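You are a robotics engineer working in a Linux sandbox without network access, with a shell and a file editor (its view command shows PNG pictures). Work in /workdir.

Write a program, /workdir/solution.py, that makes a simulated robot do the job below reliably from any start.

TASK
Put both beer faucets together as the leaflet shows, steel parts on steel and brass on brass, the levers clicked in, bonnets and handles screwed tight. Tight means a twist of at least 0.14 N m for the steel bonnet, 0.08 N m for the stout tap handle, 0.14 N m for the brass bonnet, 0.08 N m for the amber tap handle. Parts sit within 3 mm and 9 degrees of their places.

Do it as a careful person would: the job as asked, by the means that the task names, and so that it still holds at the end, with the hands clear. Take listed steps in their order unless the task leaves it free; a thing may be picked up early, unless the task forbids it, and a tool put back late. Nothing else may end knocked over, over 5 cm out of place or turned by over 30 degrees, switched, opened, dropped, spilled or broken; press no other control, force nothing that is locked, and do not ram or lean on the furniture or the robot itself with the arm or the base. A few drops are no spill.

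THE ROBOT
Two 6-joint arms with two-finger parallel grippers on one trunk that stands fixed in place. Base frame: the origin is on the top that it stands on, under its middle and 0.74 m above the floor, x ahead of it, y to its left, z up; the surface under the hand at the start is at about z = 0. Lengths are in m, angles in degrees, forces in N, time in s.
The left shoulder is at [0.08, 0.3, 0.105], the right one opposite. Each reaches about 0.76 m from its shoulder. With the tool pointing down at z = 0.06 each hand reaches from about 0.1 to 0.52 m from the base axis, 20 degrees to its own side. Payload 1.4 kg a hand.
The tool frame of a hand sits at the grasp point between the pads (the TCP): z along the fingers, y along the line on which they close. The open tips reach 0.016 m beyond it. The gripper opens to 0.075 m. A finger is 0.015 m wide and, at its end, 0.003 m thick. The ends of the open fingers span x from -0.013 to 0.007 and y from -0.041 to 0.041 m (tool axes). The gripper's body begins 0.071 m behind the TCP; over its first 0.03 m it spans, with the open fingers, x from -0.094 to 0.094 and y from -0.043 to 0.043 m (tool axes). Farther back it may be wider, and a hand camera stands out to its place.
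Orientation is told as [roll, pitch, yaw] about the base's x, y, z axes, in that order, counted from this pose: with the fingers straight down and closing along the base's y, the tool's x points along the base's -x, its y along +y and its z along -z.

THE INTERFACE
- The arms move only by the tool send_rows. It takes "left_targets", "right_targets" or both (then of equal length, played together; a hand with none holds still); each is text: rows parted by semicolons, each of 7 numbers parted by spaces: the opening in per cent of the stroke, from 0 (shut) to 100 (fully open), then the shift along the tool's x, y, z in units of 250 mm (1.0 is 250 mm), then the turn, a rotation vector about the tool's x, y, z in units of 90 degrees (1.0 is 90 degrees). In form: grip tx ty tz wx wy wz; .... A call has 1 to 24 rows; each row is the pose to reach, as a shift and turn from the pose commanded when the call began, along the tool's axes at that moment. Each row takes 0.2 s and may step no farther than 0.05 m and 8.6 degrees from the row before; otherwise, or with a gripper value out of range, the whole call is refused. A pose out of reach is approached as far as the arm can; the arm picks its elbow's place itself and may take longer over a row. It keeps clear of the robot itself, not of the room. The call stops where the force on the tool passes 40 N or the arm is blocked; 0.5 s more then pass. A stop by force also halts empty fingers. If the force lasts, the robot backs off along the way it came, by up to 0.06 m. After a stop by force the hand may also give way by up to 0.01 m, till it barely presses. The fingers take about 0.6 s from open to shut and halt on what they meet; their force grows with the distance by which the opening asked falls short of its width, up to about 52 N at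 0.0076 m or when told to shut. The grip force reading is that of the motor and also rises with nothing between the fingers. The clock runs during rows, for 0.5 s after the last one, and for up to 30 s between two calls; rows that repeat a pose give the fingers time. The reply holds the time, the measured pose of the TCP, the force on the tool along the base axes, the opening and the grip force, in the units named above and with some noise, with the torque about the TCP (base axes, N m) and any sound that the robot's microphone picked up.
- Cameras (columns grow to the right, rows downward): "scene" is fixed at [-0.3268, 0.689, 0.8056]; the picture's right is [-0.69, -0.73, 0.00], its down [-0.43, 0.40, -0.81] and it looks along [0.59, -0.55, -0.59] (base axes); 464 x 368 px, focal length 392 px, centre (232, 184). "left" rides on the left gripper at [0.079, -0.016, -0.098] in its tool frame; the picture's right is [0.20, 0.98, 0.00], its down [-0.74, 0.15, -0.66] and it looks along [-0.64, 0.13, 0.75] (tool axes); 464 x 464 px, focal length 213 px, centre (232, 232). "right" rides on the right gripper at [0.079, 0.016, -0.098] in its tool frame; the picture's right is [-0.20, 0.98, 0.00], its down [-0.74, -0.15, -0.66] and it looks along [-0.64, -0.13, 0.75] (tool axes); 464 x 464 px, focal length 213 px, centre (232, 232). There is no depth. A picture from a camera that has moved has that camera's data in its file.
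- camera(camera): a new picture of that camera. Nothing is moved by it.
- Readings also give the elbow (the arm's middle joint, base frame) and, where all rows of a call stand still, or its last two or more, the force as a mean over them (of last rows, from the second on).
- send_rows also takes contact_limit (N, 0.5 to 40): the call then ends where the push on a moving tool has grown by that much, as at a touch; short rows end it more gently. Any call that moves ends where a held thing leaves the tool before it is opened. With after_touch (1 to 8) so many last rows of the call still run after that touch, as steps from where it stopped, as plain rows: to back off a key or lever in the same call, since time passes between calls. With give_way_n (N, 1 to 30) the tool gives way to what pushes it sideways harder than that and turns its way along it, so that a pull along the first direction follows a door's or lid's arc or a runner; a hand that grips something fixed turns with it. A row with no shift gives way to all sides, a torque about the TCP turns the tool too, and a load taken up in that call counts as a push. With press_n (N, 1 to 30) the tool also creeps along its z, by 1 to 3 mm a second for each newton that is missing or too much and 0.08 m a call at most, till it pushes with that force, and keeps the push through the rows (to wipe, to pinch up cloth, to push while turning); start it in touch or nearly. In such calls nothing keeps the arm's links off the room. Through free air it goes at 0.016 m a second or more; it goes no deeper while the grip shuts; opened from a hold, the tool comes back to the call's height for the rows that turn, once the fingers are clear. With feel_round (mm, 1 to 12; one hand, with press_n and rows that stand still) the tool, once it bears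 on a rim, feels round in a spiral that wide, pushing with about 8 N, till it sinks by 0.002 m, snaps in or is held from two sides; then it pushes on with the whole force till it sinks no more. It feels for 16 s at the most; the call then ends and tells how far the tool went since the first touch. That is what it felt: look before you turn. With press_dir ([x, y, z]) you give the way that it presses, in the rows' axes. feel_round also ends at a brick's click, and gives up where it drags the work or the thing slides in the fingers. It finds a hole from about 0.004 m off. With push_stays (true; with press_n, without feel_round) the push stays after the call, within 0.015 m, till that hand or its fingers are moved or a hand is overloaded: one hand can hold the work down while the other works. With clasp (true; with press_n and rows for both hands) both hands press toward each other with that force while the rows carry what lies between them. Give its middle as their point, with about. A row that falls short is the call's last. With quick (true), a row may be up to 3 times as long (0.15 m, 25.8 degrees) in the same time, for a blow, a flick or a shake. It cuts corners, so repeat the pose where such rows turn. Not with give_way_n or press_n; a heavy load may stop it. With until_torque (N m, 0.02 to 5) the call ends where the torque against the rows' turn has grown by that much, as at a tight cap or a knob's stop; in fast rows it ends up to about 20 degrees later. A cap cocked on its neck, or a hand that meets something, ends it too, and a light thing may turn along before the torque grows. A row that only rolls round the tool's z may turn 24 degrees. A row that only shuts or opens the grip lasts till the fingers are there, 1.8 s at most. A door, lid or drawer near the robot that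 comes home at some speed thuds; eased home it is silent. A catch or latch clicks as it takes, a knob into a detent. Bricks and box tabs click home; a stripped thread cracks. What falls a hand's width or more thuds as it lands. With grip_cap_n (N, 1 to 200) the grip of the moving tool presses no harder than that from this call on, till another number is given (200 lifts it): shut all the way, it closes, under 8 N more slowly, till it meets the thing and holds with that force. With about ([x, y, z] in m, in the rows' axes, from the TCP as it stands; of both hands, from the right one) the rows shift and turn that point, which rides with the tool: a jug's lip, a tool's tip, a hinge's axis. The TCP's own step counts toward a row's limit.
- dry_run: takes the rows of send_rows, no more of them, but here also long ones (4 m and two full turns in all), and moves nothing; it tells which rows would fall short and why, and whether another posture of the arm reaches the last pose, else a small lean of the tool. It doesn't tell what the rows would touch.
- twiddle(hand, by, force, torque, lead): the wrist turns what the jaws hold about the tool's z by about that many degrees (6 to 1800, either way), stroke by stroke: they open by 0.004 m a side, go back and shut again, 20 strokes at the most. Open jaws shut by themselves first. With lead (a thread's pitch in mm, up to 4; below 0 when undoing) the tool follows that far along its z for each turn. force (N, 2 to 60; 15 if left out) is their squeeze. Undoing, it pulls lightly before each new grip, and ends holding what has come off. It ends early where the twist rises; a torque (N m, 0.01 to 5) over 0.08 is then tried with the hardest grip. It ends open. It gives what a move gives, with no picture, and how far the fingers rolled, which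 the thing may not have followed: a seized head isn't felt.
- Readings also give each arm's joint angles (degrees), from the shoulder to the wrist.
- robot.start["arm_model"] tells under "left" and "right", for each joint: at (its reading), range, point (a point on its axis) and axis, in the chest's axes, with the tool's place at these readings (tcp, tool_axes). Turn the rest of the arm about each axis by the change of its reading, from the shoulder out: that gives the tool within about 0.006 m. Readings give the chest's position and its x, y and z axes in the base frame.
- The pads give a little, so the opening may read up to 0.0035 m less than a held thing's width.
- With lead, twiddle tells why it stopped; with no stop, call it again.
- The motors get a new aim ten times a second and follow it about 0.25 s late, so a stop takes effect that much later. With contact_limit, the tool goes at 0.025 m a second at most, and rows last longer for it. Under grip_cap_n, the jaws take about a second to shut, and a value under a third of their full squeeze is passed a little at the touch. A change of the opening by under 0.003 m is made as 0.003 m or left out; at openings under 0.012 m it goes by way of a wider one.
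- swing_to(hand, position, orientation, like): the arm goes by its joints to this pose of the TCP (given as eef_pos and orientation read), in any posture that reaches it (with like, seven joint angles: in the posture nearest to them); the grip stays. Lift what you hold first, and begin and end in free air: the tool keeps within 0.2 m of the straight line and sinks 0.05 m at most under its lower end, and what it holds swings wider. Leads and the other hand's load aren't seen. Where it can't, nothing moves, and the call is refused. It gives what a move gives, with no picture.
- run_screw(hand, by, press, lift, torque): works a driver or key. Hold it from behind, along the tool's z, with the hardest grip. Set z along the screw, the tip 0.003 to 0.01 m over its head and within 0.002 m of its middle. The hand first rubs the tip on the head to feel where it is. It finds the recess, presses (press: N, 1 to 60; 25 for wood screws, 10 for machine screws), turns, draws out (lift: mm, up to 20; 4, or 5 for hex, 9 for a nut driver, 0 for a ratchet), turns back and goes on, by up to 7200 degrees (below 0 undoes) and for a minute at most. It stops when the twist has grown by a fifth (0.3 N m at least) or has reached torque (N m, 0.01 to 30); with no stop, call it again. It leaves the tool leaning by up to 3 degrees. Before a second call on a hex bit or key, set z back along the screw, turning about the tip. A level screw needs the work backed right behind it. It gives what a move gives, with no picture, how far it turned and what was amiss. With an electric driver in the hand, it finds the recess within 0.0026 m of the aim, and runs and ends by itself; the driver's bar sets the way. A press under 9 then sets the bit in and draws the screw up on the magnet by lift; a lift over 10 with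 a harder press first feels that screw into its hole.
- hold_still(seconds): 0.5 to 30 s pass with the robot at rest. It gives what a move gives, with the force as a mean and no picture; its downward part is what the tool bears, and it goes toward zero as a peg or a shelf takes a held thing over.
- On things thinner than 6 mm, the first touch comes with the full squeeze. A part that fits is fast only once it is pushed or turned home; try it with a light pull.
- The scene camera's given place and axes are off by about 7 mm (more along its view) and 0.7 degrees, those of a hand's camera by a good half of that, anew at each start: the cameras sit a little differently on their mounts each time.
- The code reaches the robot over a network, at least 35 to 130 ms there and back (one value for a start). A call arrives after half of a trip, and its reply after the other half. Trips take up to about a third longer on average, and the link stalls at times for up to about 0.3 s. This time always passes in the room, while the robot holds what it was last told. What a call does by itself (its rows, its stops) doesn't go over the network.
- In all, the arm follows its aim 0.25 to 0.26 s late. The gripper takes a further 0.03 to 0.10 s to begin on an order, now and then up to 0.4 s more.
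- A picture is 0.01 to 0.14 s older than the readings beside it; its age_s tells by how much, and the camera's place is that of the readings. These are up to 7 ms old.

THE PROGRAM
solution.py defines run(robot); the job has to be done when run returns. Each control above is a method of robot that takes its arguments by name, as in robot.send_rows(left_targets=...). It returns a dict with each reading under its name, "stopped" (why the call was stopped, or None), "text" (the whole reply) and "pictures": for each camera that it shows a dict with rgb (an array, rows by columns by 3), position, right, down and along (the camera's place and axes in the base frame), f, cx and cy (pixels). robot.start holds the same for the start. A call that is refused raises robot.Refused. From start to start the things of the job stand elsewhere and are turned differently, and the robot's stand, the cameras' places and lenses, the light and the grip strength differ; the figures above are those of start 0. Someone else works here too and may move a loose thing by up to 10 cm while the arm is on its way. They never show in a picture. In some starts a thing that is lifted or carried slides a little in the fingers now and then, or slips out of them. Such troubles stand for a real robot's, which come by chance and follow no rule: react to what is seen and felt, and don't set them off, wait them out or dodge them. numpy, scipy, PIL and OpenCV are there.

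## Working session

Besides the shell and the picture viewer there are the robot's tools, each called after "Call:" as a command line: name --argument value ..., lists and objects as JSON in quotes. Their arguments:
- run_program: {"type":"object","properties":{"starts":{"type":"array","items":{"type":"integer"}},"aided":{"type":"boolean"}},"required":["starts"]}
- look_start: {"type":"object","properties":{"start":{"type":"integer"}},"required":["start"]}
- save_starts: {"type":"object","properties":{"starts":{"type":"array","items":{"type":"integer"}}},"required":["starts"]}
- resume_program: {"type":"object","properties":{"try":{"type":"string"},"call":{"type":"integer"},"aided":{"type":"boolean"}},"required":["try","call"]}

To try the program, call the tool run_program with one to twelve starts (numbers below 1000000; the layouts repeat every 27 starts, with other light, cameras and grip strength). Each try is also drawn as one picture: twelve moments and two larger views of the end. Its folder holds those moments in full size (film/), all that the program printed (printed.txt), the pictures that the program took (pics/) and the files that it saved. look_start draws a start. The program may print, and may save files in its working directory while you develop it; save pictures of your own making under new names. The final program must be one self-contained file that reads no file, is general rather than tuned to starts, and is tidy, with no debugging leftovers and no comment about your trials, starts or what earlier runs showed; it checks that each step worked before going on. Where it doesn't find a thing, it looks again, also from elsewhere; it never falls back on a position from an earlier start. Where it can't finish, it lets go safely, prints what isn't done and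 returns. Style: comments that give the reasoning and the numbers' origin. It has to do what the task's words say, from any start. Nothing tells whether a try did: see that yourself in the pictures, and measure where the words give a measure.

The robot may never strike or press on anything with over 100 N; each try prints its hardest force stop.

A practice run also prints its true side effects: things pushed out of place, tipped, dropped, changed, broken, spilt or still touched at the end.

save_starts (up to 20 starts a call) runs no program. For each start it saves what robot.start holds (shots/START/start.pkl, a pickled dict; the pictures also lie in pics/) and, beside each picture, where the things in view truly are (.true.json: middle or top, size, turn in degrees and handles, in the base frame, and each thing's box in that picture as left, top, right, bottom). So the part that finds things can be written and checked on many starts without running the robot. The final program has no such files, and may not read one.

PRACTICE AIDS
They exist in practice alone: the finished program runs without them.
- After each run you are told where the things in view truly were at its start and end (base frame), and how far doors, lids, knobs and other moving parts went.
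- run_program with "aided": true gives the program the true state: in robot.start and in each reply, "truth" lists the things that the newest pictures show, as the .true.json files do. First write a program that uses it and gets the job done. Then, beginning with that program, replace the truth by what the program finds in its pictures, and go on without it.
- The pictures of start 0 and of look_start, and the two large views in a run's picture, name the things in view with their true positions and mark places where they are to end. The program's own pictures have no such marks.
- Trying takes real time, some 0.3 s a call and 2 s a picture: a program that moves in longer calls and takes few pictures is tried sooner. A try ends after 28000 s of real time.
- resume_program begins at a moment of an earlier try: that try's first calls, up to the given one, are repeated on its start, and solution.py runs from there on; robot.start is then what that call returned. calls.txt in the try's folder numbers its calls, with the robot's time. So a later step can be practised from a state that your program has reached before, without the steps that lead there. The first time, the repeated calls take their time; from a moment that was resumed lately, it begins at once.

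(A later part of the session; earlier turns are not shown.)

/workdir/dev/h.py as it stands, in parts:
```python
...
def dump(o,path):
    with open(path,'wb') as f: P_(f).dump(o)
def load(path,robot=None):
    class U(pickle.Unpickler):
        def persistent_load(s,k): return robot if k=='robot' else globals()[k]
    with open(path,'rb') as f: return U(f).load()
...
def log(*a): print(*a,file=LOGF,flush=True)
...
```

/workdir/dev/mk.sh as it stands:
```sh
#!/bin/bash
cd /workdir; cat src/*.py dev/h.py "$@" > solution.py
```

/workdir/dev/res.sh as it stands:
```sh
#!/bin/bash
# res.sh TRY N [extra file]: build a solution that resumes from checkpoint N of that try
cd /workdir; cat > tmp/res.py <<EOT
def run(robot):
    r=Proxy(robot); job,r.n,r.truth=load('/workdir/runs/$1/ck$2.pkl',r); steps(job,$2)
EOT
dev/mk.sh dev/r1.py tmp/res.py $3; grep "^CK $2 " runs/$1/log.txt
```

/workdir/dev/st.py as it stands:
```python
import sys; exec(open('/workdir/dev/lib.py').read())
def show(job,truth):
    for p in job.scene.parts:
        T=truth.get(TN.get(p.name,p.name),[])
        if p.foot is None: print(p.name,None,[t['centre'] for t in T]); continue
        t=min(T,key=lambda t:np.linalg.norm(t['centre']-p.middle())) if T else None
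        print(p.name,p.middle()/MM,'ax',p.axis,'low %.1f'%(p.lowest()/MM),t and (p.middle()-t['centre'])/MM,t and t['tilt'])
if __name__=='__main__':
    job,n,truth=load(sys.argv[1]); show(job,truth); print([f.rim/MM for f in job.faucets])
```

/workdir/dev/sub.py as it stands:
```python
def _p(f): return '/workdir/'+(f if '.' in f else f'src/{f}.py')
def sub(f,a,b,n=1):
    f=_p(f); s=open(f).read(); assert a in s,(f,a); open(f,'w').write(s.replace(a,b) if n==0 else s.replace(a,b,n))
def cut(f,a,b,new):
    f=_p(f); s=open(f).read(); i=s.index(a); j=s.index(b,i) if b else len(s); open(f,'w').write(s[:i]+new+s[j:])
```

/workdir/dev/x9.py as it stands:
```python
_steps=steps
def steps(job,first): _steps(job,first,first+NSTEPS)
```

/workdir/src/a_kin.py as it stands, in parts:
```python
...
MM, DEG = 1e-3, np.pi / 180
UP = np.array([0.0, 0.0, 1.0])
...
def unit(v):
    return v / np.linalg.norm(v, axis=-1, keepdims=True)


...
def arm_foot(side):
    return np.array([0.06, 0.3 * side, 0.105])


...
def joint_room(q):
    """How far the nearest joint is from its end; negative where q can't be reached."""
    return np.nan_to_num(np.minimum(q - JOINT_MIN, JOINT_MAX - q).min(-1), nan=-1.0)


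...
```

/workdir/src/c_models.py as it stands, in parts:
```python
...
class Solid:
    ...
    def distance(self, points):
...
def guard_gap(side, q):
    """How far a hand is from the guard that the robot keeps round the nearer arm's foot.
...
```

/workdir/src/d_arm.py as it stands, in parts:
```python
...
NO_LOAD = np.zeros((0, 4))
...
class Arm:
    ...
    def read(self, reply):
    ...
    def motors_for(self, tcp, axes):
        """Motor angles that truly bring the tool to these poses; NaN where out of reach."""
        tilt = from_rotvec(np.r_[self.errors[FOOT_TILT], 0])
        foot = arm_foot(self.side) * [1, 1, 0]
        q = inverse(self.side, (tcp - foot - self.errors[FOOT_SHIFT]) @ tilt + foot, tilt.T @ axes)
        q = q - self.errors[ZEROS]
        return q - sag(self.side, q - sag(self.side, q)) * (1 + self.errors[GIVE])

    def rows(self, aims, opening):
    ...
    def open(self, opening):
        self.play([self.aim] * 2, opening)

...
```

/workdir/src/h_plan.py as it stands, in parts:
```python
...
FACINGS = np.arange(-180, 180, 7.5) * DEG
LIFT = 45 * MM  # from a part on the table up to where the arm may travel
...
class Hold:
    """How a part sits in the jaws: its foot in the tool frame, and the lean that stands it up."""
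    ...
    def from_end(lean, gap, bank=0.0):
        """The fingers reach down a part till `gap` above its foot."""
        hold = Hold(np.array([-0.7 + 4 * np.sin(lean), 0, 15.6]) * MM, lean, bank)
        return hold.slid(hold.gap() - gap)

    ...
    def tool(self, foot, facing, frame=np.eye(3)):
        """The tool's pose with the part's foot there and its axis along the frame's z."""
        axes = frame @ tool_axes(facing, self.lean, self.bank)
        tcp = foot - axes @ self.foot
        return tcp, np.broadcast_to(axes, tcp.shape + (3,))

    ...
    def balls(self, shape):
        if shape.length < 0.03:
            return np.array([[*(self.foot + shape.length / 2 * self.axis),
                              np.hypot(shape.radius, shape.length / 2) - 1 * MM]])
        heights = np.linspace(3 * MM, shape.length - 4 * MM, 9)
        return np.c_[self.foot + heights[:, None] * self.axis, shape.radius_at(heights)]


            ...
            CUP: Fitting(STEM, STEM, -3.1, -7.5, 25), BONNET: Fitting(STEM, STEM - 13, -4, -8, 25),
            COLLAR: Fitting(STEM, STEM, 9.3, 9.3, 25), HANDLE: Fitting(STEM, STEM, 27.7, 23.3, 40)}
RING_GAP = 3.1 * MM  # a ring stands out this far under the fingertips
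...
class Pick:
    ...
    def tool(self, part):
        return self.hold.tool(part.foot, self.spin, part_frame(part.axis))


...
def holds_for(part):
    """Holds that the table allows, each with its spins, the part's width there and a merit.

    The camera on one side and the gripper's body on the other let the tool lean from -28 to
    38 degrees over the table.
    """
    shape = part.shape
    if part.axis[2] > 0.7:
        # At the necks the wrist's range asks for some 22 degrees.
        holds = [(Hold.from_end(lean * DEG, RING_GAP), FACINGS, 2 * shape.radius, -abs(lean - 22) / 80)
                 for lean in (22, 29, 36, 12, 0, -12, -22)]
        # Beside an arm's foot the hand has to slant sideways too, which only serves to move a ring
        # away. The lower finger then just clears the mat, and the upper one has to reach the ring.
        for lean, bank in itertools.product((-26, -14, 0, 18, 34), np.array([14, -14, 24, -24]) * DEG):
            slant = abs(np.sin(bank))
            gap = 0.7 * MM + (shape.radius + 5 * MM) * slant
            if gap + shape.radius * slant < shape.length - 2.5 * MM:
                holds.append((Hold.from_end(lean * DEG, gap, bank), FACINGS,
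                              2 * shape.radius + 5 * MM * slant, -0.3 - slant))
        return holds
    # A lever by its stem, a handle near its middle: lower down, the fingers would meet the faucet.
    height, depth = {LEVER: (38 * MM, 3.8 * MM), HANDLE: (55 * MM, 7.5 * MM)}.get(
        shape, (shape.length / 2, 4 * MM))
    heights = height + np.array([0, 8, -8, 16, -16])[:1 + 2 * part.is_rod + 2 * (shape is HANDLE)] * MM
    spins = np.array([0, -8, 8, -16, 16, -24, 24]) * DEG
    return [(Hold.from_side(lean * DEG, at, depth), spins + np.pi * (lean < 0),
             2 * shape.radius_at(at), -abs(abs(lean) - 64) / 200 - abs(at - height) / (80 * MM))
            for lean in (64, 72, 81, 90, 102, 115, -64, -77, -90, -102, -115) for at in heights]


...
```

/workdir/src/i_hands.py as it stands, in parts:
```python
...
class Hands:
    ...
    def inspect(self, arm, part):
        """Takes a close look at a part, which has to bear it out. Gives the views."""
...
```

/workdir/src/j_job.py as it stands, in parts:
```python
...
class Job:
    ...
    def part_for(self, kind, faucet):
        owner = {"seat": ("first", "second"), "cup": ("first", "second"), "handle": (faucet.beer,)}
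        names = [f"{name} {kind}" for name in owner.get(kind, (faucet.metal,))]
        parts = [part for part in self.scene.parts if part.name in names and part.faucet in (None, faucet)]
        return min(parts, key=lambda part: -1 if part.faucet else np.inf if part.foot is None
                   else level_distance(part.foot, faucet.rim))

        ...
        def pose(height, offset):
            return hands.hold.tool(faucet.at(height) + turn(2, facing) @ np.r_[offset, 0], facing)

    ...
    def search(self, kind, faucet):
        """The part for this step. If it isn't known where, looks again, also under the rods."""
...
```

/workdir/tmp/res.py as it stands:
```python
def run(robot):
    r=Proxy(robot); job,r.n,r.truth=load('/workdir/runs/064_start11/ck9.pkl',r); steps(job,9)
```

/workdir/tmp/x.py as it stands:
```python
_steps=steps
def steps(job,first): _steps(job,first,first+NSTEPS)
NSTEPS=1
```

```bash
cd /workdir; cut -c1-150 runs/065_start11/log.txt; ls runs/064_start5/*hold.png | tail -3; sed -n 1100,1115p runs/064_start5/calls.txt | tr '\n' ';'; grep -B7 -A3 "left the tool" runs/058*/log.txt | cut -c1-200; python3 dev/st.py runs/064_start5/mis1113.pkl | grep amber;  python3 dev/st.py runs/064_start3/mis1005.pkl | grep amber; python3 - <<'E'
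exec(open('/workdir/dev/lib.py').read())
for f in ('runs/064_start5/mis1113.pkl','runs/064_start3/mis1005.pkl'):
    job,n,truth=load(f); a=job.arms[-1]; print(a.reply['text'][:900]); print(a.pose()[0],a.heard[-4:])
    print([t for t in truth if 'amber' in t['name']] if truth else None)
E
```

```text
===== 9 collar brass call 818 t 1344.9
brass collar right lean -26 merit 0.16 aside
refit brass collar [1.33 1.04 0.84] [0.58 0.58]
refit brass collar [-0.94 -1.28 -0.33] [0.57 0.6  0.55]
felt 1.4 seen 1.4
refit brass collar [-0.15 -0.13  0.  ] [0.6  0.63 0.55]
brass collar right lean 22 merit 1.00 
refit brass collar [0.67 3.14 1.68] [0.66 0.59]
refit brass collar [0.16 0.02 0.2 ] [0.66 0.59 0.67]
felt 0.3 seen 1.9
refit brass collar [ 0.41 -0.75  0.05] [0.67 0.57 0.66]
hold [-1.15  0.   -0.5 ] [0.62]
  true hold [-14.27  -8.37   1.03] tilt 0/0
  true over [-8.83 -7.35  0.9 ] tilt 1/1
sink [0. 0.] [ 0.5  -0.53 27.35]
sink [0. 0.] [ 0.16 -0.71  9.19]
  done [0.235, -0.111, 0.147] 0 [-7.99 -6.89  0.2 ]
CK 10 889
runs/064_start5/0963_hold.png
runs/064_start5/1110_hold.png
runs/064_start5/1178_hold.png
1100 1860.4 s dry_run;1101 1860.6 s camera;1102 1862.3 s send_rows;1103 1864.8 s send_rows;1104 1865.8 s send_rows;1105 1868.0 s send_rows;1106 1870.4 s send_rows;1107 1871.9 s send_rows;1108 1873.3 s send_rows;1109 1875.6 s send_rows;1110 1875.7 s camera;1111 1875.9 s dry_run;1112 1876.1 s dry_run;1113 1878.6 s send_rows;1114 1878.8 s dry_run;1115 1880.4 s send_rows;runs/058_start4/log.txt-find second cup 0.48 [ 196.4  -231.08    2.21] [0. 0. 1.]
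runs/058_start4/log.txt-find steel bonnet 0.78 [ 256.33 -305.55    0.55] [-0. -0.  1.]
runs/058_start4/log.txt-find steel lever 0.73 [187.26 -35.19   9.56] [-0.92 -0.38 -0.08]
runs/058_start4/log.txt-find second seat 0.25 [188.73 195.73   2.6 ] [0. 0. 1.]
runs/058_start4/log.txt-find steel collar 0.76 [189.21 195.95  -2.41] [0. 0. 1.]
runs/058_start4/log.txt-refit stout handle [ 1.73 -0.22  3.3 ] [0.47 0.38]
runs/058_start4/log.txt-refit stout handle [-0.64 -0.42  0.59] [0.44 0.35 0.47]
runs/058_start4/log.txt:MISHAP 483 the left hand was stopped: stopped in row 4 (left hand): the held thing left the tool; the commanded pose is now the measured one | trace < glide < shift < take 
runs/058_start4/log.txt-find stout handle 0.52 [343.45 431.02   9.71] [-0.49 -0.86  0.15]
runs/058_start4/log.txt-find second seat 0.18 [295.26 367.9    0.04] [ 0. -0.  1.]
runs/058_start4/log.txt-robot [4.61 0.28 0.  ] -2.608199886188492
amber handle None [[0.293, -0.308, 0.021]]
amber handle None [[0.25, -0.38, 0.016]]
time: 1878.6
left_eef_pos: [0.2771, 0.359, 0.1964]
left_orientation: [-0.2, -28.4, 8.1]
left_wrist_force: [-0.6, 0.7, -0.3]
left_torque: [0.0, 0.0, -0.01]
left_grip_width: 0.0387
left_grip_force: 0.2
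left_joint angles: [-16.9, -24.1, 0.0, 108.7, 67.4, 85.6, -7.8]
left_elbow: [-0.024, 0.2741, 0.3462]
right_eef_pos: [0.2968, -0.2753, 0.1114]
right_orientation: [-24.4, 2.7, 98.7]
right_wrist_force: [-0.8, -0.7, -0.4]
right_torque: [-0.01, -0.01, 0.0]
right_grip_width: 0.0
right_grip_force: 1.4
right_joint angles: [21.8, -28.9, 0.0, 134.3, 51.2, 97.8, -79.0]
right_elbow: [-0.0399, -0.3401, 0.336]
right joints allow a turn about the tool's z of: [220.0, -30.0]
chest position: [0.0001, -0.0, 0.105]
chest axes: [[1.0, 0.0, 0.0], [0.0, 1.0, 0.0], [0.0, 0.0, 1.0]]
head pan, tilt: [-3.5, 64.2]
stopped in row 6 (right hand): the held thing left the tool; the commanded pose is now the measured one
[ 0.3  -0.28  0.11] ['', '', '', '']Traceback (most recent call last):
  File "<stdin>", line 4, in <module>
TypeError: string indices must be integers, not 'str'
```

View /workdir/runs/064_start5/1110_hold.png

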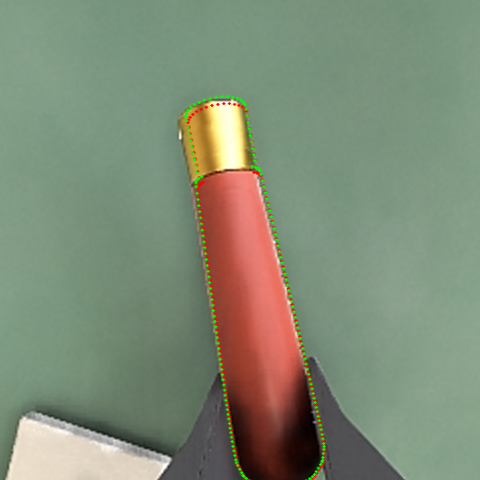

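```bash
cd /workdir; grep -h -A7 "===== 1[01] handle" runs/056*/log.txt runs/058*/log.txt runs/06[14]*/log.txt | grep -E "handle (left|right)|felt|^hold|true hold|left the tool" | cut -c1-90 | paste -sd' ' | sed 's/\(stout\|amber\) handle/\n&/g'
```

```text
stout handle left lean 81 merit 0.91  felt -0.3 seen -4.2 hold [0.07 0.   1.17] [0.28]   true hold [-3.62  1.96  1.32] tilt 93/91 
amber handle right lean -77 merit 0.73 aside felt 0.4 seen 1.1 hold [-0.88  0.    1.45] [0.52]   true hold [-1.77  4.64  0.49] tilt 87/87 
amber handle right lean 72 merit 0.94  felt 0.6 seen 1.4 hold [-0.27  0.    0.52] [0.61] 
stout handle left lean 72 merit 0.93  felt 0.3 seen -1.1 hold [-0.81 -0.    1.1 ] [0.36]   true hold [-3.31  1.9   0.43] tilt 88/87 
amber handle right lean 64 merit 0.88  felt 0.2 seen 0.1 hold [ 1.28  0.   -1.14] [0.68]   true hold [-6.22  0.82  3.24] tilt 88/87 
stout handle left lean 64 merit 0.79  hold [ 0.95  0.   -0.05] [0.42]   true hold [ 4.24 -2.58  2.94] tilt 90/87 
stout handle right lean 102 merit 0.25  felt -1.0 seen -1.8 hold [ 0.71  0.   -1.76] [0.19]   true hold [ 0.09 -0.19  2.4 ] tilt 89/88 
amber handle right lean -64 merit 0.71 aside felt 0.2 seen -0.8 hold [-0.41  0.    0.4 ] [0.62]   true hold [-8.56 -4.36  0.87] tilt 87/86 
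amber handle right lean 64 merit 0.97  
stout handle left lean -77 merit 0.83 aside felt 0.0 seen 1.0 hold [0.31 0.   0.94] [0.38]   true hold [-5.06  0.7   1.13] tilt 86/86 
stout handle left lean 64 merit 0.98  
amber handle right lean -64 merit 1.00 aside felt 0.4 seen 0.4 hold [-0.79 -0.    1.06] [0.5]   true hold [-2.42  1.08  1.23] tilt 86/86 
amber handle right lean 64 merit 0.98  
stout handle left lean -90 merit 0.23 aside hold [-0.66  0.    0.36] [0.37]   true hold [-12.52   3.46   0.78] tilt 88/88 
stout handle left lean 81 merit 0.56  
amber handle right lean -64 merit 0.70 aside hold [0.26 0.   2.06] [0.63]   true hold [-5.34  6.52  0.97] tilt 87/86 
amber handle right lean 64 merit 0.96  
stout handle left lean 64 merit 0.46  felt 0.7 seen -0.9 hold [-1.08  0.    0.46] [0.45]   true hold [1.49 1.73 1.57] tilt 88/87 
amber handle right lean 64 merit 0.69  felt 1.6 seen 1.8 hold [0.12 0.   0.77] [0.65]   true hold [5.86 2.52 2.55] tilt 87/87 
stout handle left lean 64 merit 0.96  felt 0.1 seen -0.2 hold [-0.32 -0.    1.54] [0.2]   true hold [-10.38   2.28   0.13] tilt 91/90 
amber handle right lean 64 merit 0.37  felt 0.5 seen 1.1 hold [ 0.43 -0.   -0.42] [0.76]   true hold [-2.64  2.67  2.69] tilt 88/87 
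stout handle left lean -90 merit 0.87 aside felt -0.4 seen -0.1 hold [ 1.94  0.   -0.88] [0.49]   true hold [-8.99  1.81  1.71] tilt 87/87 
stout handle left lean 64 merit 0.99  
amber handle right lean 81 merit 0.91  felt -0.1 seen 2.1 hold [-1.08  0.    0.21] [0.57]   true hold [-0.23  3.59  1.5 ] tilt 88/88 
stout handle left lean 64 merit 0.22  hold [0.73 0.   1.01] [0.28]   true hold [ 19.68 -13.36   2.29] tilt 81/81 
amber handle right lean 72 merit 0.20  felt 0.5 seen 2.0 hold [-0.74  0.   -0.48] [0.47]   true hold [ -4.77 -18.13   3.29] tilt 87/87 
stout handle left lean 64 merit 0.81  hold [ 0.13  0.   -0.  ] [0.42]   true hold [ 4.31 -1.37  2.99] tilt 89/87 
amber handle right lean 64 merit 0.37  felt 1.1 seen 3.5 hold [ 1.44 -0.   -0.62] [0.62]   true hold [-0.8  -2.23  3.34] tilt 87/87 the right arm was stopped on its way: stopped in row 6 (right hand): the held thing left t
```

```bash
cd /workdir; cat > tmp/e.py <<'E'
exec(open('/workdir/dev/sub.py').read())
sub('h_plan','HANDLE: (55 * MM, 7.5 * MM)','HANDLE: (55 * MM, 8.7 * MM)')
sub('h_plan','27.7, 23.3, 40)','27.7, 23.3, 50)')
E
python3 tmp/e.py; (cat dev/x9.py; echo NSTEPS=2) > tmp/x.py; dev/res.sh 064_start3 4 tmp/x.py
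```

```text
CK 4 423
```

Call:
resume_program --try "064_start3" --call 423 --aided true

```text
start 3: the program ran to its end; ended at 4163 s after 2915 calls; force stops 0; side effects: none; picture: runs/066_start3/film.png
truly, at the start (base frame, m): steel collar middle [0.288, 0.227, 0.007], turned 121.0 degrees; lever seat middle [0.409, -0.131, 0.005], turned -28.0 degrees; steel bonnet middle [0.487, -0.116, 0.009], turned 22.0 degrees; stout tap handle middle [0.333, 0.133, 0.012], turned -100.0 degrees; brass lever middle [0.189, 0.128, 0.007], turned 130.0 degrees; brass bonnet middle [0.243, 0.307, 0.009], turned -167.0 degrees; amber tap handle middle [0.243, -0.387, 0.011], turned 114.0 degrees; drying board middle [0.329, -0.348, 0.014], turned -87.0 degrees; drying board middle [0.36, 0.205, 0.014], turned -90.0 degrees; faucet parts card middle [0.573, -0.321, 0.142], turned -110.0 degrees; leaflet middle [0.575, 0.303, 0.133], turned -85.0 degrees
truly, at the end (base frame, m): steel collar middle [0.288, 0.227, 0.007], turned 121.0 degrees; steel bonnet middle [0.487, -0.116, 0.009], turned 22.0 degrees; stout tap handle middle [0.344, 0.403, 0.011], turned -68.0 degrees; brass bonnet middle [0.243, 0.307, 0.009], turned -167.0 degrees; amber tap handle middle [0.187, -0.402, 0.012], turned -145.0 degrees; leaflet middle [0.575, 0.303, 0.133], turned -85.0 degrees; drying board middle [0.33, -0.348, 0.014], turned -86.0 degrees; drying board middle [0.364, 0.209, 0.014], turned -93.0 degrees; faucet parts card middle [0.573, -0.321, 0.142], turned -110.0 degrees
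Mishap: the first cup can't be taken in a way that suits its faucet.
Mishap: the first cup is where no hand can get at it.
Mishap: the second cup is where no hand can get at it.
Mishap: the first cup is where no hand can get at it.
Mishap: the second cup is where no hand can get at it.
Mishap: the amber handle slipped out.
Mishap: the second cup can't be found.
Mishap: the second cup can't be found.
Mishap: the second cup can't be found.
Mishap: the second cup can't be found.
Mishap: the second cup can't be found.
Mishap: the second cup can't be found.
Mishap: the second cup can't be found.
Mishap: the second cup can't be found.
Mishap: the second cup can't be found.
GAVE UP 5
```

```bash
cd /workdir; head -75 runs/066_start3/log.txt | cut -c1-130; ls runs/066_start3/mis*
```

```text
===== 4 cup steel call 423 t 652.5
first cup left lean -26 merit -0.13 aside
refit first cup [-0.36  0.74 -0.63] [0.67 0.66]
spurned [71.45 53.39 57.88 59.59 61.93 80.92]
spurned [75.   48.19 62.94 56.02 74.49 85.6 ]
spurned [74.66 52.7  54.59 62.15 72.99 77.53]
spurned [71.39 61.06 43.2  70.75 61.07 72.28]
spurned [79.89 44.89 65.58 54.71 89.67 90.66]
first cup right lean -12 merit -0.36 aside
refit first cup [ 0.56 -0.62 -0.2 ] [0.63 0.65]
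spurned [ 27.86  -7.17 144.41  62.57  78.53  24.67]
the arm would meet the robot there
spurned [ 61.73  -5.63 140.42  63.66  95.21  25.57]
the arm would meet the robot there
spurned [ 39.61 -16.04 146.16  60.78  83.62  22.73]
spurned [ 66.54 -19.41 146.27  61.31  99.85  35.98]
spurned [ 63.54 -18.84 145.97  61.92  99.16  40.5 ]
first cup 
refit first cup [-0.5   1.22 -0.16] [0.64 0.49]
first cup right lean -12 merit -0.71 aside
refit first cup [ 1.17 -1.67  0.01] [0.63 0.62]
first cup left lean -14 merit -0.85 aside
refit first cup [-0.74  1.53 -0.3 ] [0.62 0.67]
spurned [74.45 58.32 44.1  69.5  71.82 69.47]
first cup right lean -12 merit -0.65 aside
refit first cup [-0.1  -0.28  0.85] [0.53 0.63]
spurned [ 36.47 -17.38 146.93  60.97  82.81  27.05]
MISHAP 486 the first cup can't be taken in a way that suits its faucet | fetch < place < fit < insist 
first cup 
refit first cup [-1.58  0.74 -1.35] [0.65 0.57]
MISHAP 493 the first cup is where no hand can get at it | make_room < fetch < place < fit 
refit brass collar [ 0.12 -1.27  0.51] [0.63 0.59 0.56 0.5 ]
find first cup 0.23 [ 103.58 -219.98    1.37] [0. 0. 1.]
find second cup 0.47 [ 103.58 -219.98    1.37] [0. 0. 1.]
second cup 
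refit second cup [ 0.16  0.99 -0.68] [0.63 0.5 ]
MISHAP 535 the second cup is where no hand can get at it | make_room < fetch < place < fit 
refit brass collar [-0.11  1.81 -1.14] [0.58 0.63 0.47 0.46]
find first cup 0.27 [ 103.33 -219.19    1.4 ] [0. 0. 1.]
find second cup 0.00 None None
first cup 
refit first cup [ 0.22 -0.55  0.73] [0.5  0.62]
MISHAP 569 the first cup is where no hand can get at it | make_room < fetch < place < fit 
refit brass collar [ 0.33 -1.08  0.39] [0.6  0.61 0.43 0.44]
find first cup 0.14 [ 104.14 -219.85    1.61] [-0. -0.  1.]
find second cup 0.28 [ 104.14 -219.85    1.61] [-0. -0.  1.]
second cup 
refit second cup [-0.79  1.19 -0.52] [0.59 0.43]
MISHAP 607 the second cup is where no hand can get at it | make_room < fetch < place < fit 
refit brass collar [ 0.61  0.69 -0.09] [0.58 0.49 0.48 0.42]
find first cup 0.11 [ 103.46 -219.66    0.66] [-0.  0.  1.]
find second cup 0.11 [ 103.46 -219.66    0.66] [-0.  0.  1.]
robot [-1.95 -0.37  0.  ] -0.12401664509760076
find amber handle 0.66 [ 285.18 -366.53   11.34] [-0.91 -0.42  0.02]
find stout handle 0.41 [281.19 143.76  10.4 ] [ 0.97 -0.24  0.04]
find brass bonnet 0.68 [242.44 306.56   0.12] [-0.  0.  1.]
find brass collar 0.51 [ 181.62 -218.76    1.42] [-0. -0.  1.]
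find first cup 0.60 [441.67 -10.87   0.61] [ 0. -0.  1.]
find second cup 0.14 [ 103.31 -219.97    2.2 ] [ 0. -0.  1.]
find steel bonnet 0.81 [ 485.04 -117.66    0.26] [0. 0. 1.]
find steel collar 0.85 [286.54 226.16  -0.18] [-0.  0.  1.]
first cup right lean 22 merit 0.67 
refit first cup [-0.91 -0.31 -0.78] [0.64 0.58]
refit first cup [0.02 0.21 0.22] [0.64 0.57 0.64]
felt 0.6 seen 0.0
refit first cup [-0.1  -0.39 -0.01] [0.64 0.57 0.65]
hold [-0.96  0.    0.68] [0.6]
  true hold [-2.86 -0.5   1.39] tilt 1/1
  true over [-1.7  -0.84  0.65] tilt 0/1
sink [0. 0.] [ 0.14  0.07 24.61]
sink [0. 0.] [-0.06 -0.19 -2.45]
  done [0.235, 0.01, 0.129] 3 [-2.45 -0.97 -0.1 ]
CK 5 831
===== 5 cup brass call 831 t 1253.6
robot [-2.6  -0.24  0.  ] -0.24803212815649597
runs/066_start3/mis1011.pkl
runs/066_start3/mis1297.pkl
runs/066_start3/mis1554.pkl
runs/066_start3/mis1828.pkl
runs/066_start3/mis2031.pkl
runs/066_start3/mis2233.pkl
runs/066_start3/mis2512.pkl
runs/066_start3/mis2785.pkl
runs/066_start3/mis3059.pkl
runs/066_start3/mis3338.pkl
runs/066_start3/mis486.pkl
runs/066_start3/mis493.pkl
runs/066_start3/mis535.pkl
runs/066_start3/mis569.pkl
runs/066_start3/mis607.pkl
```

```bash
cd /workdir; cat > dev/x10.py <<'E'
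def steps(job,first):
    r=job.scene.robot; room=job.room; part=job.part_for('cup',job.faucets[0]); rng=np.random.default_rng(0); out=[]
    for side in (1,-1):
        arm=job.arms[side]; job.hands.inspect(arm,part); C=[]
        for lean in range(-28,40,6):
            for bank in (-24,-14,0,14,24):
                hold=Hold.from_end(lean*DEG,4*MM,bank*DEG); tcps,axes=hold.tool(part.foot,FACINGS); q=arm.motors_for(tcps,axes)
                for k in np.flatnonzero((joint_room(q)>3*DEG)):
                    g=guard_gap(side,q[k])
                    if g<-15*MM: continue
                    P,R=room.balls(arm,q[k],0.025,NO_LOAD); c=(room.distance(P[4:],[part.name])-R[4:]).min()
                    if c>-3*MM: C.append((lean,bank,k,g,c,hold))
        log(arm.name,len(C))
        for i in rng.permutation(len(C))[:70]:
            lean,bank,k,g,c,hold=C[i]; tcp,axes=hold.tool(part.foot,FACINGS[k]); way=LIFT*(UP+(side<0)*unit((part.foot-arm_foot(side))*[1,1,0]))
            T=np.array([tcp+way,tcp+15*MM*UP,tcp+7*MM*UP,tcp,tcp-8*MM*UP]); q=arm.motors_for(T,np.array([axes]*5))
            if joint_room(q).min()<0: continue
            aims=np.r_[np.linspace(arm.aim,q[0],13)[1:],q[1:]]
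            try: txt=r.dry_run(**arm.rows(aims,0.025))['text']
            except r.Refused as e: continue
            m=re.search(r'short: row ([\d, ]+) \(row \d+: ([^)]*)',txt)
            log(lean,bank,'f%.0f'%(FACINGS[k]/DEG),'g%.0f c%.0f'%(g/MM,c/MM),(q[3]/DEG).round().astype(int),m and (m.group(1),m.group(2)[:70]))
            out.append((side,aims,job.arms[-side].motors.copy(),txt))
    pickle.dump(out,open('dry.pkl','wb'))
E
dev/res.sh 064_start3 4 dev/x10.py
```

```text
CK 4 423
```

Call:
resume_program --try "064_start3" --call 423 --aided true

```text
start 3: the program ran to its end; ended at 687 s after 149 calls; force stops 0; side effects: none; picture: runs/067_start3/film.png
truly, at the start (base frame, m): steel collar middle [0.288, 0.227, 0.007], turned 121.0 degrees; lever seat middle [0.409, -0.131, 0.005], turned -28.0 degrees; steel bonnet middle [0.487, -0.116, 0.009], turned 22.0 degrees; stout tap handle middle [0.333, 0.133, 0.012], turned -100.0 degrees; brass lever middle [0.189, 0.128, 0.007], turned 130.0 degrees; brass bonnet middle [0.243, 0.307, 0.009], turned -167.0 degrees; amber tap handle middle [0.243, -0.387, 0.011], turned 114.0 degrees; drying board middle [0.329, -0.348, 0.014], turned -87.0 degrees; drying board middle [0.36, 0.205, 0.014], turned -90.0 degrees; faucet parts card middle [0.573, -0.321, 0.142], turned -110.0 degrees; leaflet middle [0.575, 0.303, 0.133], turned -85.0 degrees
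truly, at the end (base frame, m): bearing cup middle [0.108, -0.219, 0.006], turned -172.0 degrees; brass collar middle [0.185, -0.217, 0.007], turned 27.0 degrees; steel lever middle [0.235, 0.01, 0.136], turned -149.0 degrees; steel bonnet middle [0.487, -0.116, 0.009], turned 22.0 degrees; stout tap handle middle [0.333, 0.133, 0.012], turned -100.0 degrees; brass lever middle [0.235, -0.11, 0.136], turned 178.0 degrees; brass bonnet middle [0.243, 0.307, 0.009], turned -167.0 degrees; amber tap handle middle [0.243, -0.387, 0.011], turned 114.0 degrees; drying board middle [0.329, -0.348, 0.014], turned -87.0 degrees; drying board middle [0.36, 0.205, 0.014], turned -90.0 degrees; leaflet middle [0.575, 0.303, 0.133], turned -85.0 degrees; faucet parts card middle [0.573, -0.321, 0.142], turned -110.0 degrees
```

```bash
cd /workdir; sed -e "s/the arm would meet the robot's//; s/the arm would meet//; s/short by//; s/and 0.0 degrees.*//; s/; no clear.*//" runs/067_start3/log.txt | awk '/^(left|right)/{s++} {print s, $0}' | sort -k1,1n -k2,2n -k3,3n | cut -c3-130
```

```text
efit first cup [ 0.1   1.07 -0.38] [0.67 0.66]
-28 -24 f-7 g4 c1 [70 59 50 63 54 62] ('8, 9, 10, 11, 12, 13, 14, 15, 16', " body;  0.002 m and 6.0 degrees;")
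-28 -14 f0 g4 c8 [71 63 41 73 59 71] ('13, 14, 15, 16', " body;  0.025 m 
-28 -14 f7 g9 c1 [71 54 57 61 60 80] ('11, 13, 14, 15, 16', " body;  0.003 m and 4.0 degrees;")
-22 -24 f-15 g-2 c1 [71 61 44 67 59 57] ('13, 14, 15, 16', " body;  0.022 m 
-22 -24 f-7 g2 c4 [71 53 59 56 60 65] ('9, 13, 14, 15, 16', " body;  0.002 m and 4.0 degrees;")
-22 -24 f30 g10 c-2 [ 75  32  97  21  75 108] ('10, 11, 12, 13, 14, 15, 16', " body;  0.001 m and 4.0 degrees;")
-22 -14 f15 g11 c-1 [73 46 69 50 68 91] ('11, 12, 13, 14, 15, 16', " body;  0.002 m and 4.0 degrees;")
-22 -14 f7 g6 c6 [72 51 60 58 66 82] ('13, 14, 15, 16', " body;  0.027 m 
-16 -24 f-15 g-3 c8 [72 54 55 58 64 60] ('13, 14, 15, 16', " body;  0.022 m 
-16 -24 f-22 g-7 c6 [72 61 41 69 63 52] ('13, 14, 15, 16', " body;  0.022 m 
-16 -24 f-7 g0 c5 [73 48 66 50 66 68] ('13, 14, 15, 16', " body;  0.021 m 
-16 -24 f0 g4 c-1 [73 44 74 43 68 77] ('13, 14, 15, 16', " body;  0.029 m 
-16 -24 f30 g6 c0 [ 78  32  96  24  82 110] ('11, 12, 13, 14, 15, 16', " body;  0.002 m and 6.0 degrees;")
-16 -24 f7 g7 c-1 [74 40 81 37 71 85] ('12, 13, 14, 15, 16', " body;  0.002 m and 4.0 degrees;")
-16 -14 f0 g-2 c7 [74 54 53 63 71 77] ('13, 14, 15, 16', " body;  0.026 m 
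-16 -14 f15 g7 c-0 [75 45 70 51 74 93] ('13, 14, 15, 16', " body;  0.028 m 
-16 -14 f7 g2 c5 [74 49 62 56 72 85] ('13, 14, 15, 16', " body;  0.028 m 
-10 -24 f-15 g-5 c10 [74 49 64 51 69 63] ('13, 14, 15, 16', " body;  0.022 m 
-10 -24 f-22 g-8 c11 [74 54 54 59 67 55] ('13, 14, 15, 16', " body;  0.022 m 
-10 -24 f-30 g-11 c11 [74 60 41 68 66 47] ('13, 14, 15, 16', " body;  0.022 m 
-10 -24 f-7 g-2 c8 [74 44 71 45 72 71] ('13, 14, 15, 16', " body;  0.022 m 
-10 -24 f0 g2 c6 [75 41 78 40 74 79] ('13, 14, 15, 16', " body;  0.03 m 
-10 -24 f22 g6 c1 [ 78  33  91  30  85 103] ('12, 13, 14, 15, 16', " body;  0.003 m and 6.0 degrees;")
-10 -24 f30 g3 c-0 [ 80  32  93  28  89 111] ('11, 12, 13, 14, 15, 16', " body;  0.002 m and 5.0 degrees;")
-10 -24 f7 g3 c-1 [76 38 83 35 78 87] ('13, 14, 15, 16', " body;  0.029 m and 2.0 degrees;")
-10 -14 f0 g-5 c6 [76 51 57 60 77 79] ('13, 14, 15, 16', " body;  0.027 m 
-10 -14 f15 g3 c-2 [77 44 70 51 81 95] ('13, 14, 15, 16', " body;  0.03 m 
-4 -24 f-15 g-7 c10 [76 44 71 45 75 66] ('13, 14, 15, 16', " body;  0.022 m 
-4 -24 f-22 g-9 c10 [75 48 64 51 73 58] ('13, 14, 15, 16', " body;  0.024 m 
-4 -24 f-30 g-12 c10 [75 52 55 57 70 50] ('13, 14, 15, 16', " body;  0.024 m 
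-4 -24 f-7 g-4 c8 [76 41 76 41 78 73] ('13, 14, 15, 16', " body;  0.022 m 
-4 -24 f0 g-2 c5 [77 38 81 37 81 81] ('13, 14, 15, 16', " body;  0.03 m 
-4 -24 f15 g1 c2 [79 35 87 33 88 97] ('12, 13, 14, 15, 16', " body;  0.002 m and 3.0 degrees;")
-4 -24 f30 g-1 c-1 [ 82  33  90  32  95 114] ('11, 12, 13, 14, 15, 16', " body;  0.002 m and 4.0 degrees;")
-4 -24 f7 g-0 c-1 [78 36 84 35 85 89] ('13, 14, 15, 16', " body;  0.029 m and 1.0 degrees;")
-4 -14 f-7 g-12 c8 [77 51 55 61 82 73] ('13, 14, 15, 16', " body;  0.025 m 
-4 -14 f0 g-9 c6 [78 48 61 58 83 81] ('13, 14, 15, 16', " body;  0.027 m 
-4 -14 f15 g-1 c-3 [79 43 69 53 87 97] ('13, 14, 15, 16', " body;  0.029 m and 2.0 degrees;")
-4 -14 f7 g-5 c4 [78 45 65 55 85 89] ('13, 14, 15, 16', " body;  0.03 m 
refit first cup [-0.67  0.72 -0.8 ] [0.64 0.57]
left 84
2 -24 f-15 g-9 c10 [77 40 76 40 81 68] ('13, 14, 15, 16', " body;  0.024 m 
2 -24 f-22 g-11 c9 [77 43 71 44 78 60] ('13, 14, 15, 16', " body;  0.024 m 
2 -24 f-38 g-15 c9 [76 50 59 53 73 45] ('13, 14, 15, 16', " body;  0.024 m 
2 -24 f-7 g-7 c8 [78 38 80 37 85 76] ('13, 14, 15, 16', " body;  0.024 m 
2 -24 f0 g-6 c5 [79 36 83 36 88 84] ('13, 14, 15, 16', " body;  0.029 m 
2 -24 f22 g-2 c1 [ 83  34  87  36  99 108] ('12, 13, 14, 15, 16', " body;  0.002 m and 4.0 degrees;")
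2 -24 f7 g-4 c4 [80 35 85 35 92 92] ('13, 14, 15, 16', " body;  0.03 m and 1.0 degrees; ")
2 -14 f15 g-5 c-2 [81 43 68 54 94 99] ('13, 14, 15, 16', " body;  0.03 m and 2.0 degrees; ")
2 -14 f7 g-9 c4 [81 45 66 55 92 91] ('13, 14, 15, 16', " body;  0.03 m 
8 -24 f-15 g-12 c10 [79 37 81 36 88 70] ('13, 14, 15, 16', " body;  0.022 m 
8 -24 f-7 g-11 c8 [80 36 83 35 91 78] ('13, 14, 15, 16', " body;  0.022 m 
8 -24 f0 g-9 c6 [82 35 85 35 95 86] ('13, 14, 15, 16', " body;  0.022 m 
8 -24 f15 g-6 c3 [ 84  35  85  37 102 102] ('13, 14, 15, 16', " body;  0.03 m and 1.0 degrees; ")
8 -24 f22 g-5 c1 [ 86  35  84  39 105 110] ('12, 13, 14, 15, 16', " body;  0.002 m and 4.0 degrees;")
8 -14 f15 g-10 c-0 [ 84  44  66  57 100 102] ('13, 14, 15, 16', " body;  0.03 m 
8 -14 f7 g-13 c5 [83 44 65 56 98 94] ('13, 14, 15, 16', " body;  0.029 m 
14 -24 f-7 g-14 c8 [83 34 86 33 98 80] ('13, 14, 15, 16', " body;  0.022 m 
14 -24 f15 g-10 c3 [ 87  36  83  40 109 105] ('13, 14, 15, 16', " body;  0.03 m and 1.0 degrees; ")
14 -24 f22 g-9 c2 [ 88  37  80  44 112 113] ('13, 14, 15, 16', " body;  0.029 m and 3.0 degrees;")
14 -24 f7 g-11 c4 [ 85  35  85  37 106  96] ('13, 14, 15, 16', " body;  0.027 m 
14 -14 f15 g-14 c-2 [ 86  45  63  60 107 104] ('13, 14, 15, 16', " body;  0.028 m 
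32 24 f172 g-12 c9 [  76   45   69   57   52 -112] ('13, 14, 15, 16', " body;  0.021 m 
38 -24 f-105 g-13 c3 [ 74  43  74  35  54 -10] ('6, 7, 8, 9, 13, 14, 15, 16', " body;  0.002 m and 7.0 degrees;")
38 -24 f-98 g-14 c8 [74 39 81 27 58 -2] ('13, 14, 15, 16', " body;  0.024 m 
38 14 f-172 g-15 c8 [ 76  48  61  61  51 -95] ('13, 14, 15, 16', " body;  0.02 m 
38 24 f-165 g-15 c-2 [ 77  35  88  31  53 -85] ('13, 14, 15, 16', " body;  0.027 m 
38 24 f-172 g-12 c4 [ 76  39  81  41  50 -95] ('13, 14, 15, 16', " body;  0.023 m 
38 24 f-180 g-10 c8 [  75   43   72   52   47 -106] ('13, 14, 15, 16', " body;  0.02 m 
-28 -24 f45 g8 c-2 [ 67  13 132  70  98  29] ('13, 14, 15', " body;  0.018 m 
-28 -24 f60 g-0 c-1 [ 76  12 133  69 101  24] ('13, 14, 15, 16', " body;  0.023 m 
-28 -24 f68 g-5 c-2 [ 80  11 134  68 103  21] ('13, 14, 15, 16', " body;  0.026 m 
-28 -24 f75 g-10 c-2 [ 85  10 135  68 105  19] ('13, 14, 15, 16', " body;  0.028 m 
-28 -14 f-22 g-14 c-2 [ 21   1 142  66  79  43] ('6, 7, 8, 9, 10, 11, 12, 13, 14, 15, 16', " body;  0.005 m and 10.0 degrees")
-28 -14 f52 g1 c-0 [ 65   9 134  68  95  16] ('13, 14, 15, 16', " body;  0.021 m 
-28 -14 f68 g-8 c-0 [ 74   8 135  67  98  11] ('13, 14, 15, 16', " body;  0.025 m 
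-28 0 f-7 g-10 c5 [ 22  -2 144  63  75  25] ('7, 8, 9, 10, 11, 12, 13, 14, 15, 16', " body;  0.005 m and 8.0 degrees;")
-22 -24 f-38 g-15 c3 [ 22   1 143  68  81  60] ('5, 6, 7, 8, 9, 10, 11, 12, 13, 14, 15, 16', " body;  0.004 m and 9.0 degrees;")
-22 -24 f38 g5 c-2 [ 65   8 134  69  98  33] ('13, 14, 15', " body;  0.013 m 
-22 -24 f45 g5 c-1 [ 69   8 135  68 100  31] ('13, 14, 15', " body;  0.017 m 
-22 -24 f52 g0 c-1 [ 74   7 135  68 101  28] ('13, 14, 15, 16', " body;  0.02 m 
-22 -24 f60 g-4 c-1 [ 78   6 136  67 103  25] ('13, 14, 15, 16', " body;  0.023 m 
-22 -24 f68 g-9 c-2 [ 82   5 137  66 104  22] ('13, 14, 15, 16', " body;  0.025 m 
-22 -14 f-22 g-15 c5 [ 26  -4 144  66  81  48] ('6, 7, 8, 9, 10, 11, 12, 13, 14, 15, 16', " body;  0.005 m and 11.0 degrees")
-22 -14 f52 g-3 c0 [ 67   3 137  66  96  17] ('13, 14, 15, 16', " body;  0.02 m 
-22 0 f-7 g-13 c8 [ 24  -9 146  62  77  29] ('5, 6, 7, 8, 9, 10, 11, 12, 13, 14, 15, 16', " body;  0.002 m and 3.0 degrees;")
-22 0 f0 g-7 c3 [ 28  -7 144  63  78  25] ('7, 8, 9, 10, 11, 12, 13, 14, 15, 16', " body;  0.003 m and 4.0 degrees;")
-16 -24 f38 g1 c-1 [ 68   3 137  67 100  35] ('13, 14, 15, 16', " body;  0.013 m 
-16 -24 f45 g1 c-1 [ 72   2 137  66 101  32] ('13, 14, 15, 16', " body;  0.017 m 
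-16 -24 f52 g-4 c-2 [ 76   1 138  66 103  29] ('13, 14, 15, 16', " body;  0.02 m 
-16 -24 f60 g-8 c-2 [ 81   0 139  65 104  26] ('13, 14, 15, 16', " body;  0.022 m 
-16 -14 f-15 g-12 c5 [ 34  -8 143  65  85  49] ('6, 7, 8, 9, 10, 11, 12, 13, 14, 15, 16', " body;  0.004 m and 7.0 degrees;")
-16 -14 f45 g-2 c1 [ 65  -3 139  64  96  22] ('13, 14, 15, 16', " body;  0.017 m 
-16 0 f0 g-11 c8 [ 31 -14 147  62  80  29] ('6, 7, 8, 9, 10, 11, 12, 13, 14, 15, 16', " body;  0.004 m and 7.0 degrees;")
-16 0 f15 g0 c1 [ 39 -11 144  62  82  21] ('13, 14, 15', " body;  0.012 m 
-16 0 f7 g-5 c7 [ 35 -13 145  62  81  25] ('13, 14, 15, 16', " body;  0.016 m 
-10 -24 f22 g-4 c-2 [ 64  -1 138  66  99  44] ('13, 14, 15, 16', " body;  0.015 m 
-10 -24 f30 g-3 c-1 [ 68  -2 139  66 101  41] ('13, 14, 15, 16', " body;  0.011 m 
-10 -24 f38 g-3 c-2 [ 72  -2 139  65 102  38] ('13, 14, 15, 16', " body;  0.013 m 
-10 -24 f45 g-3 c-2 [ 76  -3 140  65 104  34] ('13, 14, 15, 16', " body;  0.017 m 
-10 -24 f52 g-7 c-2 [ 80  -4 141  64 105  31] ('13, 14, 15, 16', " body;  0.02 m 
-10 -14 f-15 g-14 c3 [ 39 -12 145  65  89  54] ('6, 7, 8, 9, 10, 11, 12, 13, 14, 15, 16', " body;  0.005 m and 9.0 degrees;")
-10 -14 f22 g-1 c-2 [ 57  -9 142  63  94  35] ('13, 14, 15, 16', " body;  0.012 m 
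-10 -14 f30 g0 c1 [ 61  -9 142  63  95  31] ('13, 14, 15, 16', " body;  0.01 m 
-10 -14 f38 g-2 c1 [ 64  -9 142  63  96  27] ('13, 14, 15, 16', " body;  0.013 m 
-10 0 f0 g-14 c7 [ 35 -21 149  61  83  33] ('5, 6, 7, 8, 9, 10, 11, 12, 13, 14, 15, 16', " body;  0.002 m and 4.0 degrees;")
-10 0 f15 g-4 c2 [ 41 -18 147  61  84  24] ('13, 14, 15, 16', " body;  0.011 m 
-10 0 f7 g-9 c6 [ 38 -20 148  61  84  29] ('6, 7, 8, 9, 10, 11, 12, 13, 14, 15, 16', " body;  0.003 m and 6.0 degrees;")
-4 -24 f15 g-10 c2 [ 65  -5 140  66 101  51] ('13, 14, 15, 16', " body;  0.017 m 
-4 -24 f22 g-9 c0 [ 68  -6 141  65 102  48] ('13, 14, 15, 16', " body;  0.015 m 
-4 -24 f30 g-8 c-1 [ 72  -7 141  65 103  44] ('13, 14, 15, 16', " body;  0.011 m 
-4 -24 f38 g-7 c-2 [ 76  -8 142  64 105  40] ('13, 14, 15, 16', " body;  0.014 m 
-4 -24 f45 g-7 c-3 [ 79  -9 143  63 106  36] ('13, 14, 15, 16', " body;  0.017 m 
-4 -24 f52 g-11 c-3 [ 83 -10 144  62 107  33] ('13, 14, 15, 16', " body;  0.02 m 
-4 -14 f15 g-8 c2 [ 58 -15 144  63  96  43] ('13, 14, 15, 16', " body;  0.014 m 
-4 -14 f22 g-6 c1 [ 61 -15 144  62  97  38] ('13, 14, 15, 16', " body;  0.011 m 
-4 -14 f30 g-4 c-0 [ 64 -15 144  62  98  34] ('13, 14, 15, 16', " body;  0.011 m 
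-4 -14 f38 g-6 c-0 [ 67 -16 145  61  99  30] ('13, 14, 15, 16', " body;  0.013 m 
-4 -14 f7 g-10 c-1 [ 55 -15 144  63  95  47] ('13, 14, 15, 16', " body;  0.018 m 
-4 0 f15 g-8 c3 [ 44 -26 149  60  87  28] ('6, 7, 8, 9, 10, 11, 12, 13, 14, 15, 16', " body;  0.004 m and 6.0 degrees;")
-4 0 f7 g-13 c4 [ 42 -27 150  60  86  33] ('5, 6, 7, 8, 9, 10, 11, 12, 13, 14, 15, 16', " body;  0.002 m and 4.0 degrees;")
right 67
2 -24 f15 g-14 c2 [ 70  -9 142  66 104  55] ('13, 14, 15, 16', " body;  0.016 m 
2 -24 f22 g-13 c1 [ 73 -10 143  65 105  51] ('13, 14, 15, 16', " body;  0.016 m 
2 -24 f30 g-12 c-1 [ 77 -11 143  64 106  47] ('13, 14, 15, 16', " body;  0.015 m 
2 -24 f38 g-12 c-2 [ 80 -12 144  63 108  43] ('13, 14, 15, 16', " body;  0.015 m 
2 -24 f45 g-11 c-3 [ 84 -14 145  62 109  39] ('13, 14, 15, 16', " body;  0.018 m 
2 -14 f15 g-12 c2 [ 63 -20 146  62  99  47] ('7, 8, 9, 10, 11, 12, 13, 14, 15, 16', " body;  0.004 m and 6.0 degrees;")
2 -14 f22 g-10 c0 [ 66 -20 146  62 100  42] ('13, 14, 15, 16', " body;  0.013 m 
2 -14 f30 g-8 c-1 [ 69 -21 147  61 101  38] ('13, 14, 15, 16', " body;  0.011 m 
2 -14 f38 g-10 c-1 [ 71 -22 147  60 101  33] ('13, 14, 15, 16', " body;  0.014 m 
2 -14 f7 g-15 c4 [ 60 -19 146  63  99  52] ('7, 8, 9, 10, 11, 12, 13, 14, 15, 16', " body;  0.006 m and 10.0 degrees")
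2 0 f15 g-13 c0 [ 49 -33 151  60  90  32] ('5, 6, 7, 8, 9, 10, 11, 12, 13, 14, 15, 16', " body;  0.003 m and 5.0 degrees;")
8 -24 f45 g-15 c-3 [ 89 -19 148  62 112  43] ('8, 9, 10, 11, 12, 13, 14, 15, 16', " body;  0.006 m and 8.0 degrees;")
8 -14 f22 g-14 c1 [ 71 -25 148  62 104  47] ('7, 8, 9, 10, 11, 12, 13, 14, 15, 16', " body;  0.005 m and 8.0 degrees;")
8 -14 f30 g-12 c-0 [ 74 -26 149  61 104  42] ('7, 8, 9, 10, 11, 12, 13, 14, 15, 16', " body;  0.004 m and 6.0 degrees;")
8 -14 f38 g-14 c-2 [ 76 -28 150  60 105  37] ('7, 8, 9, 10, 11, 12, 13, 14, 15, 16', " body;  0.004 m and 5.0 degrees;")
```

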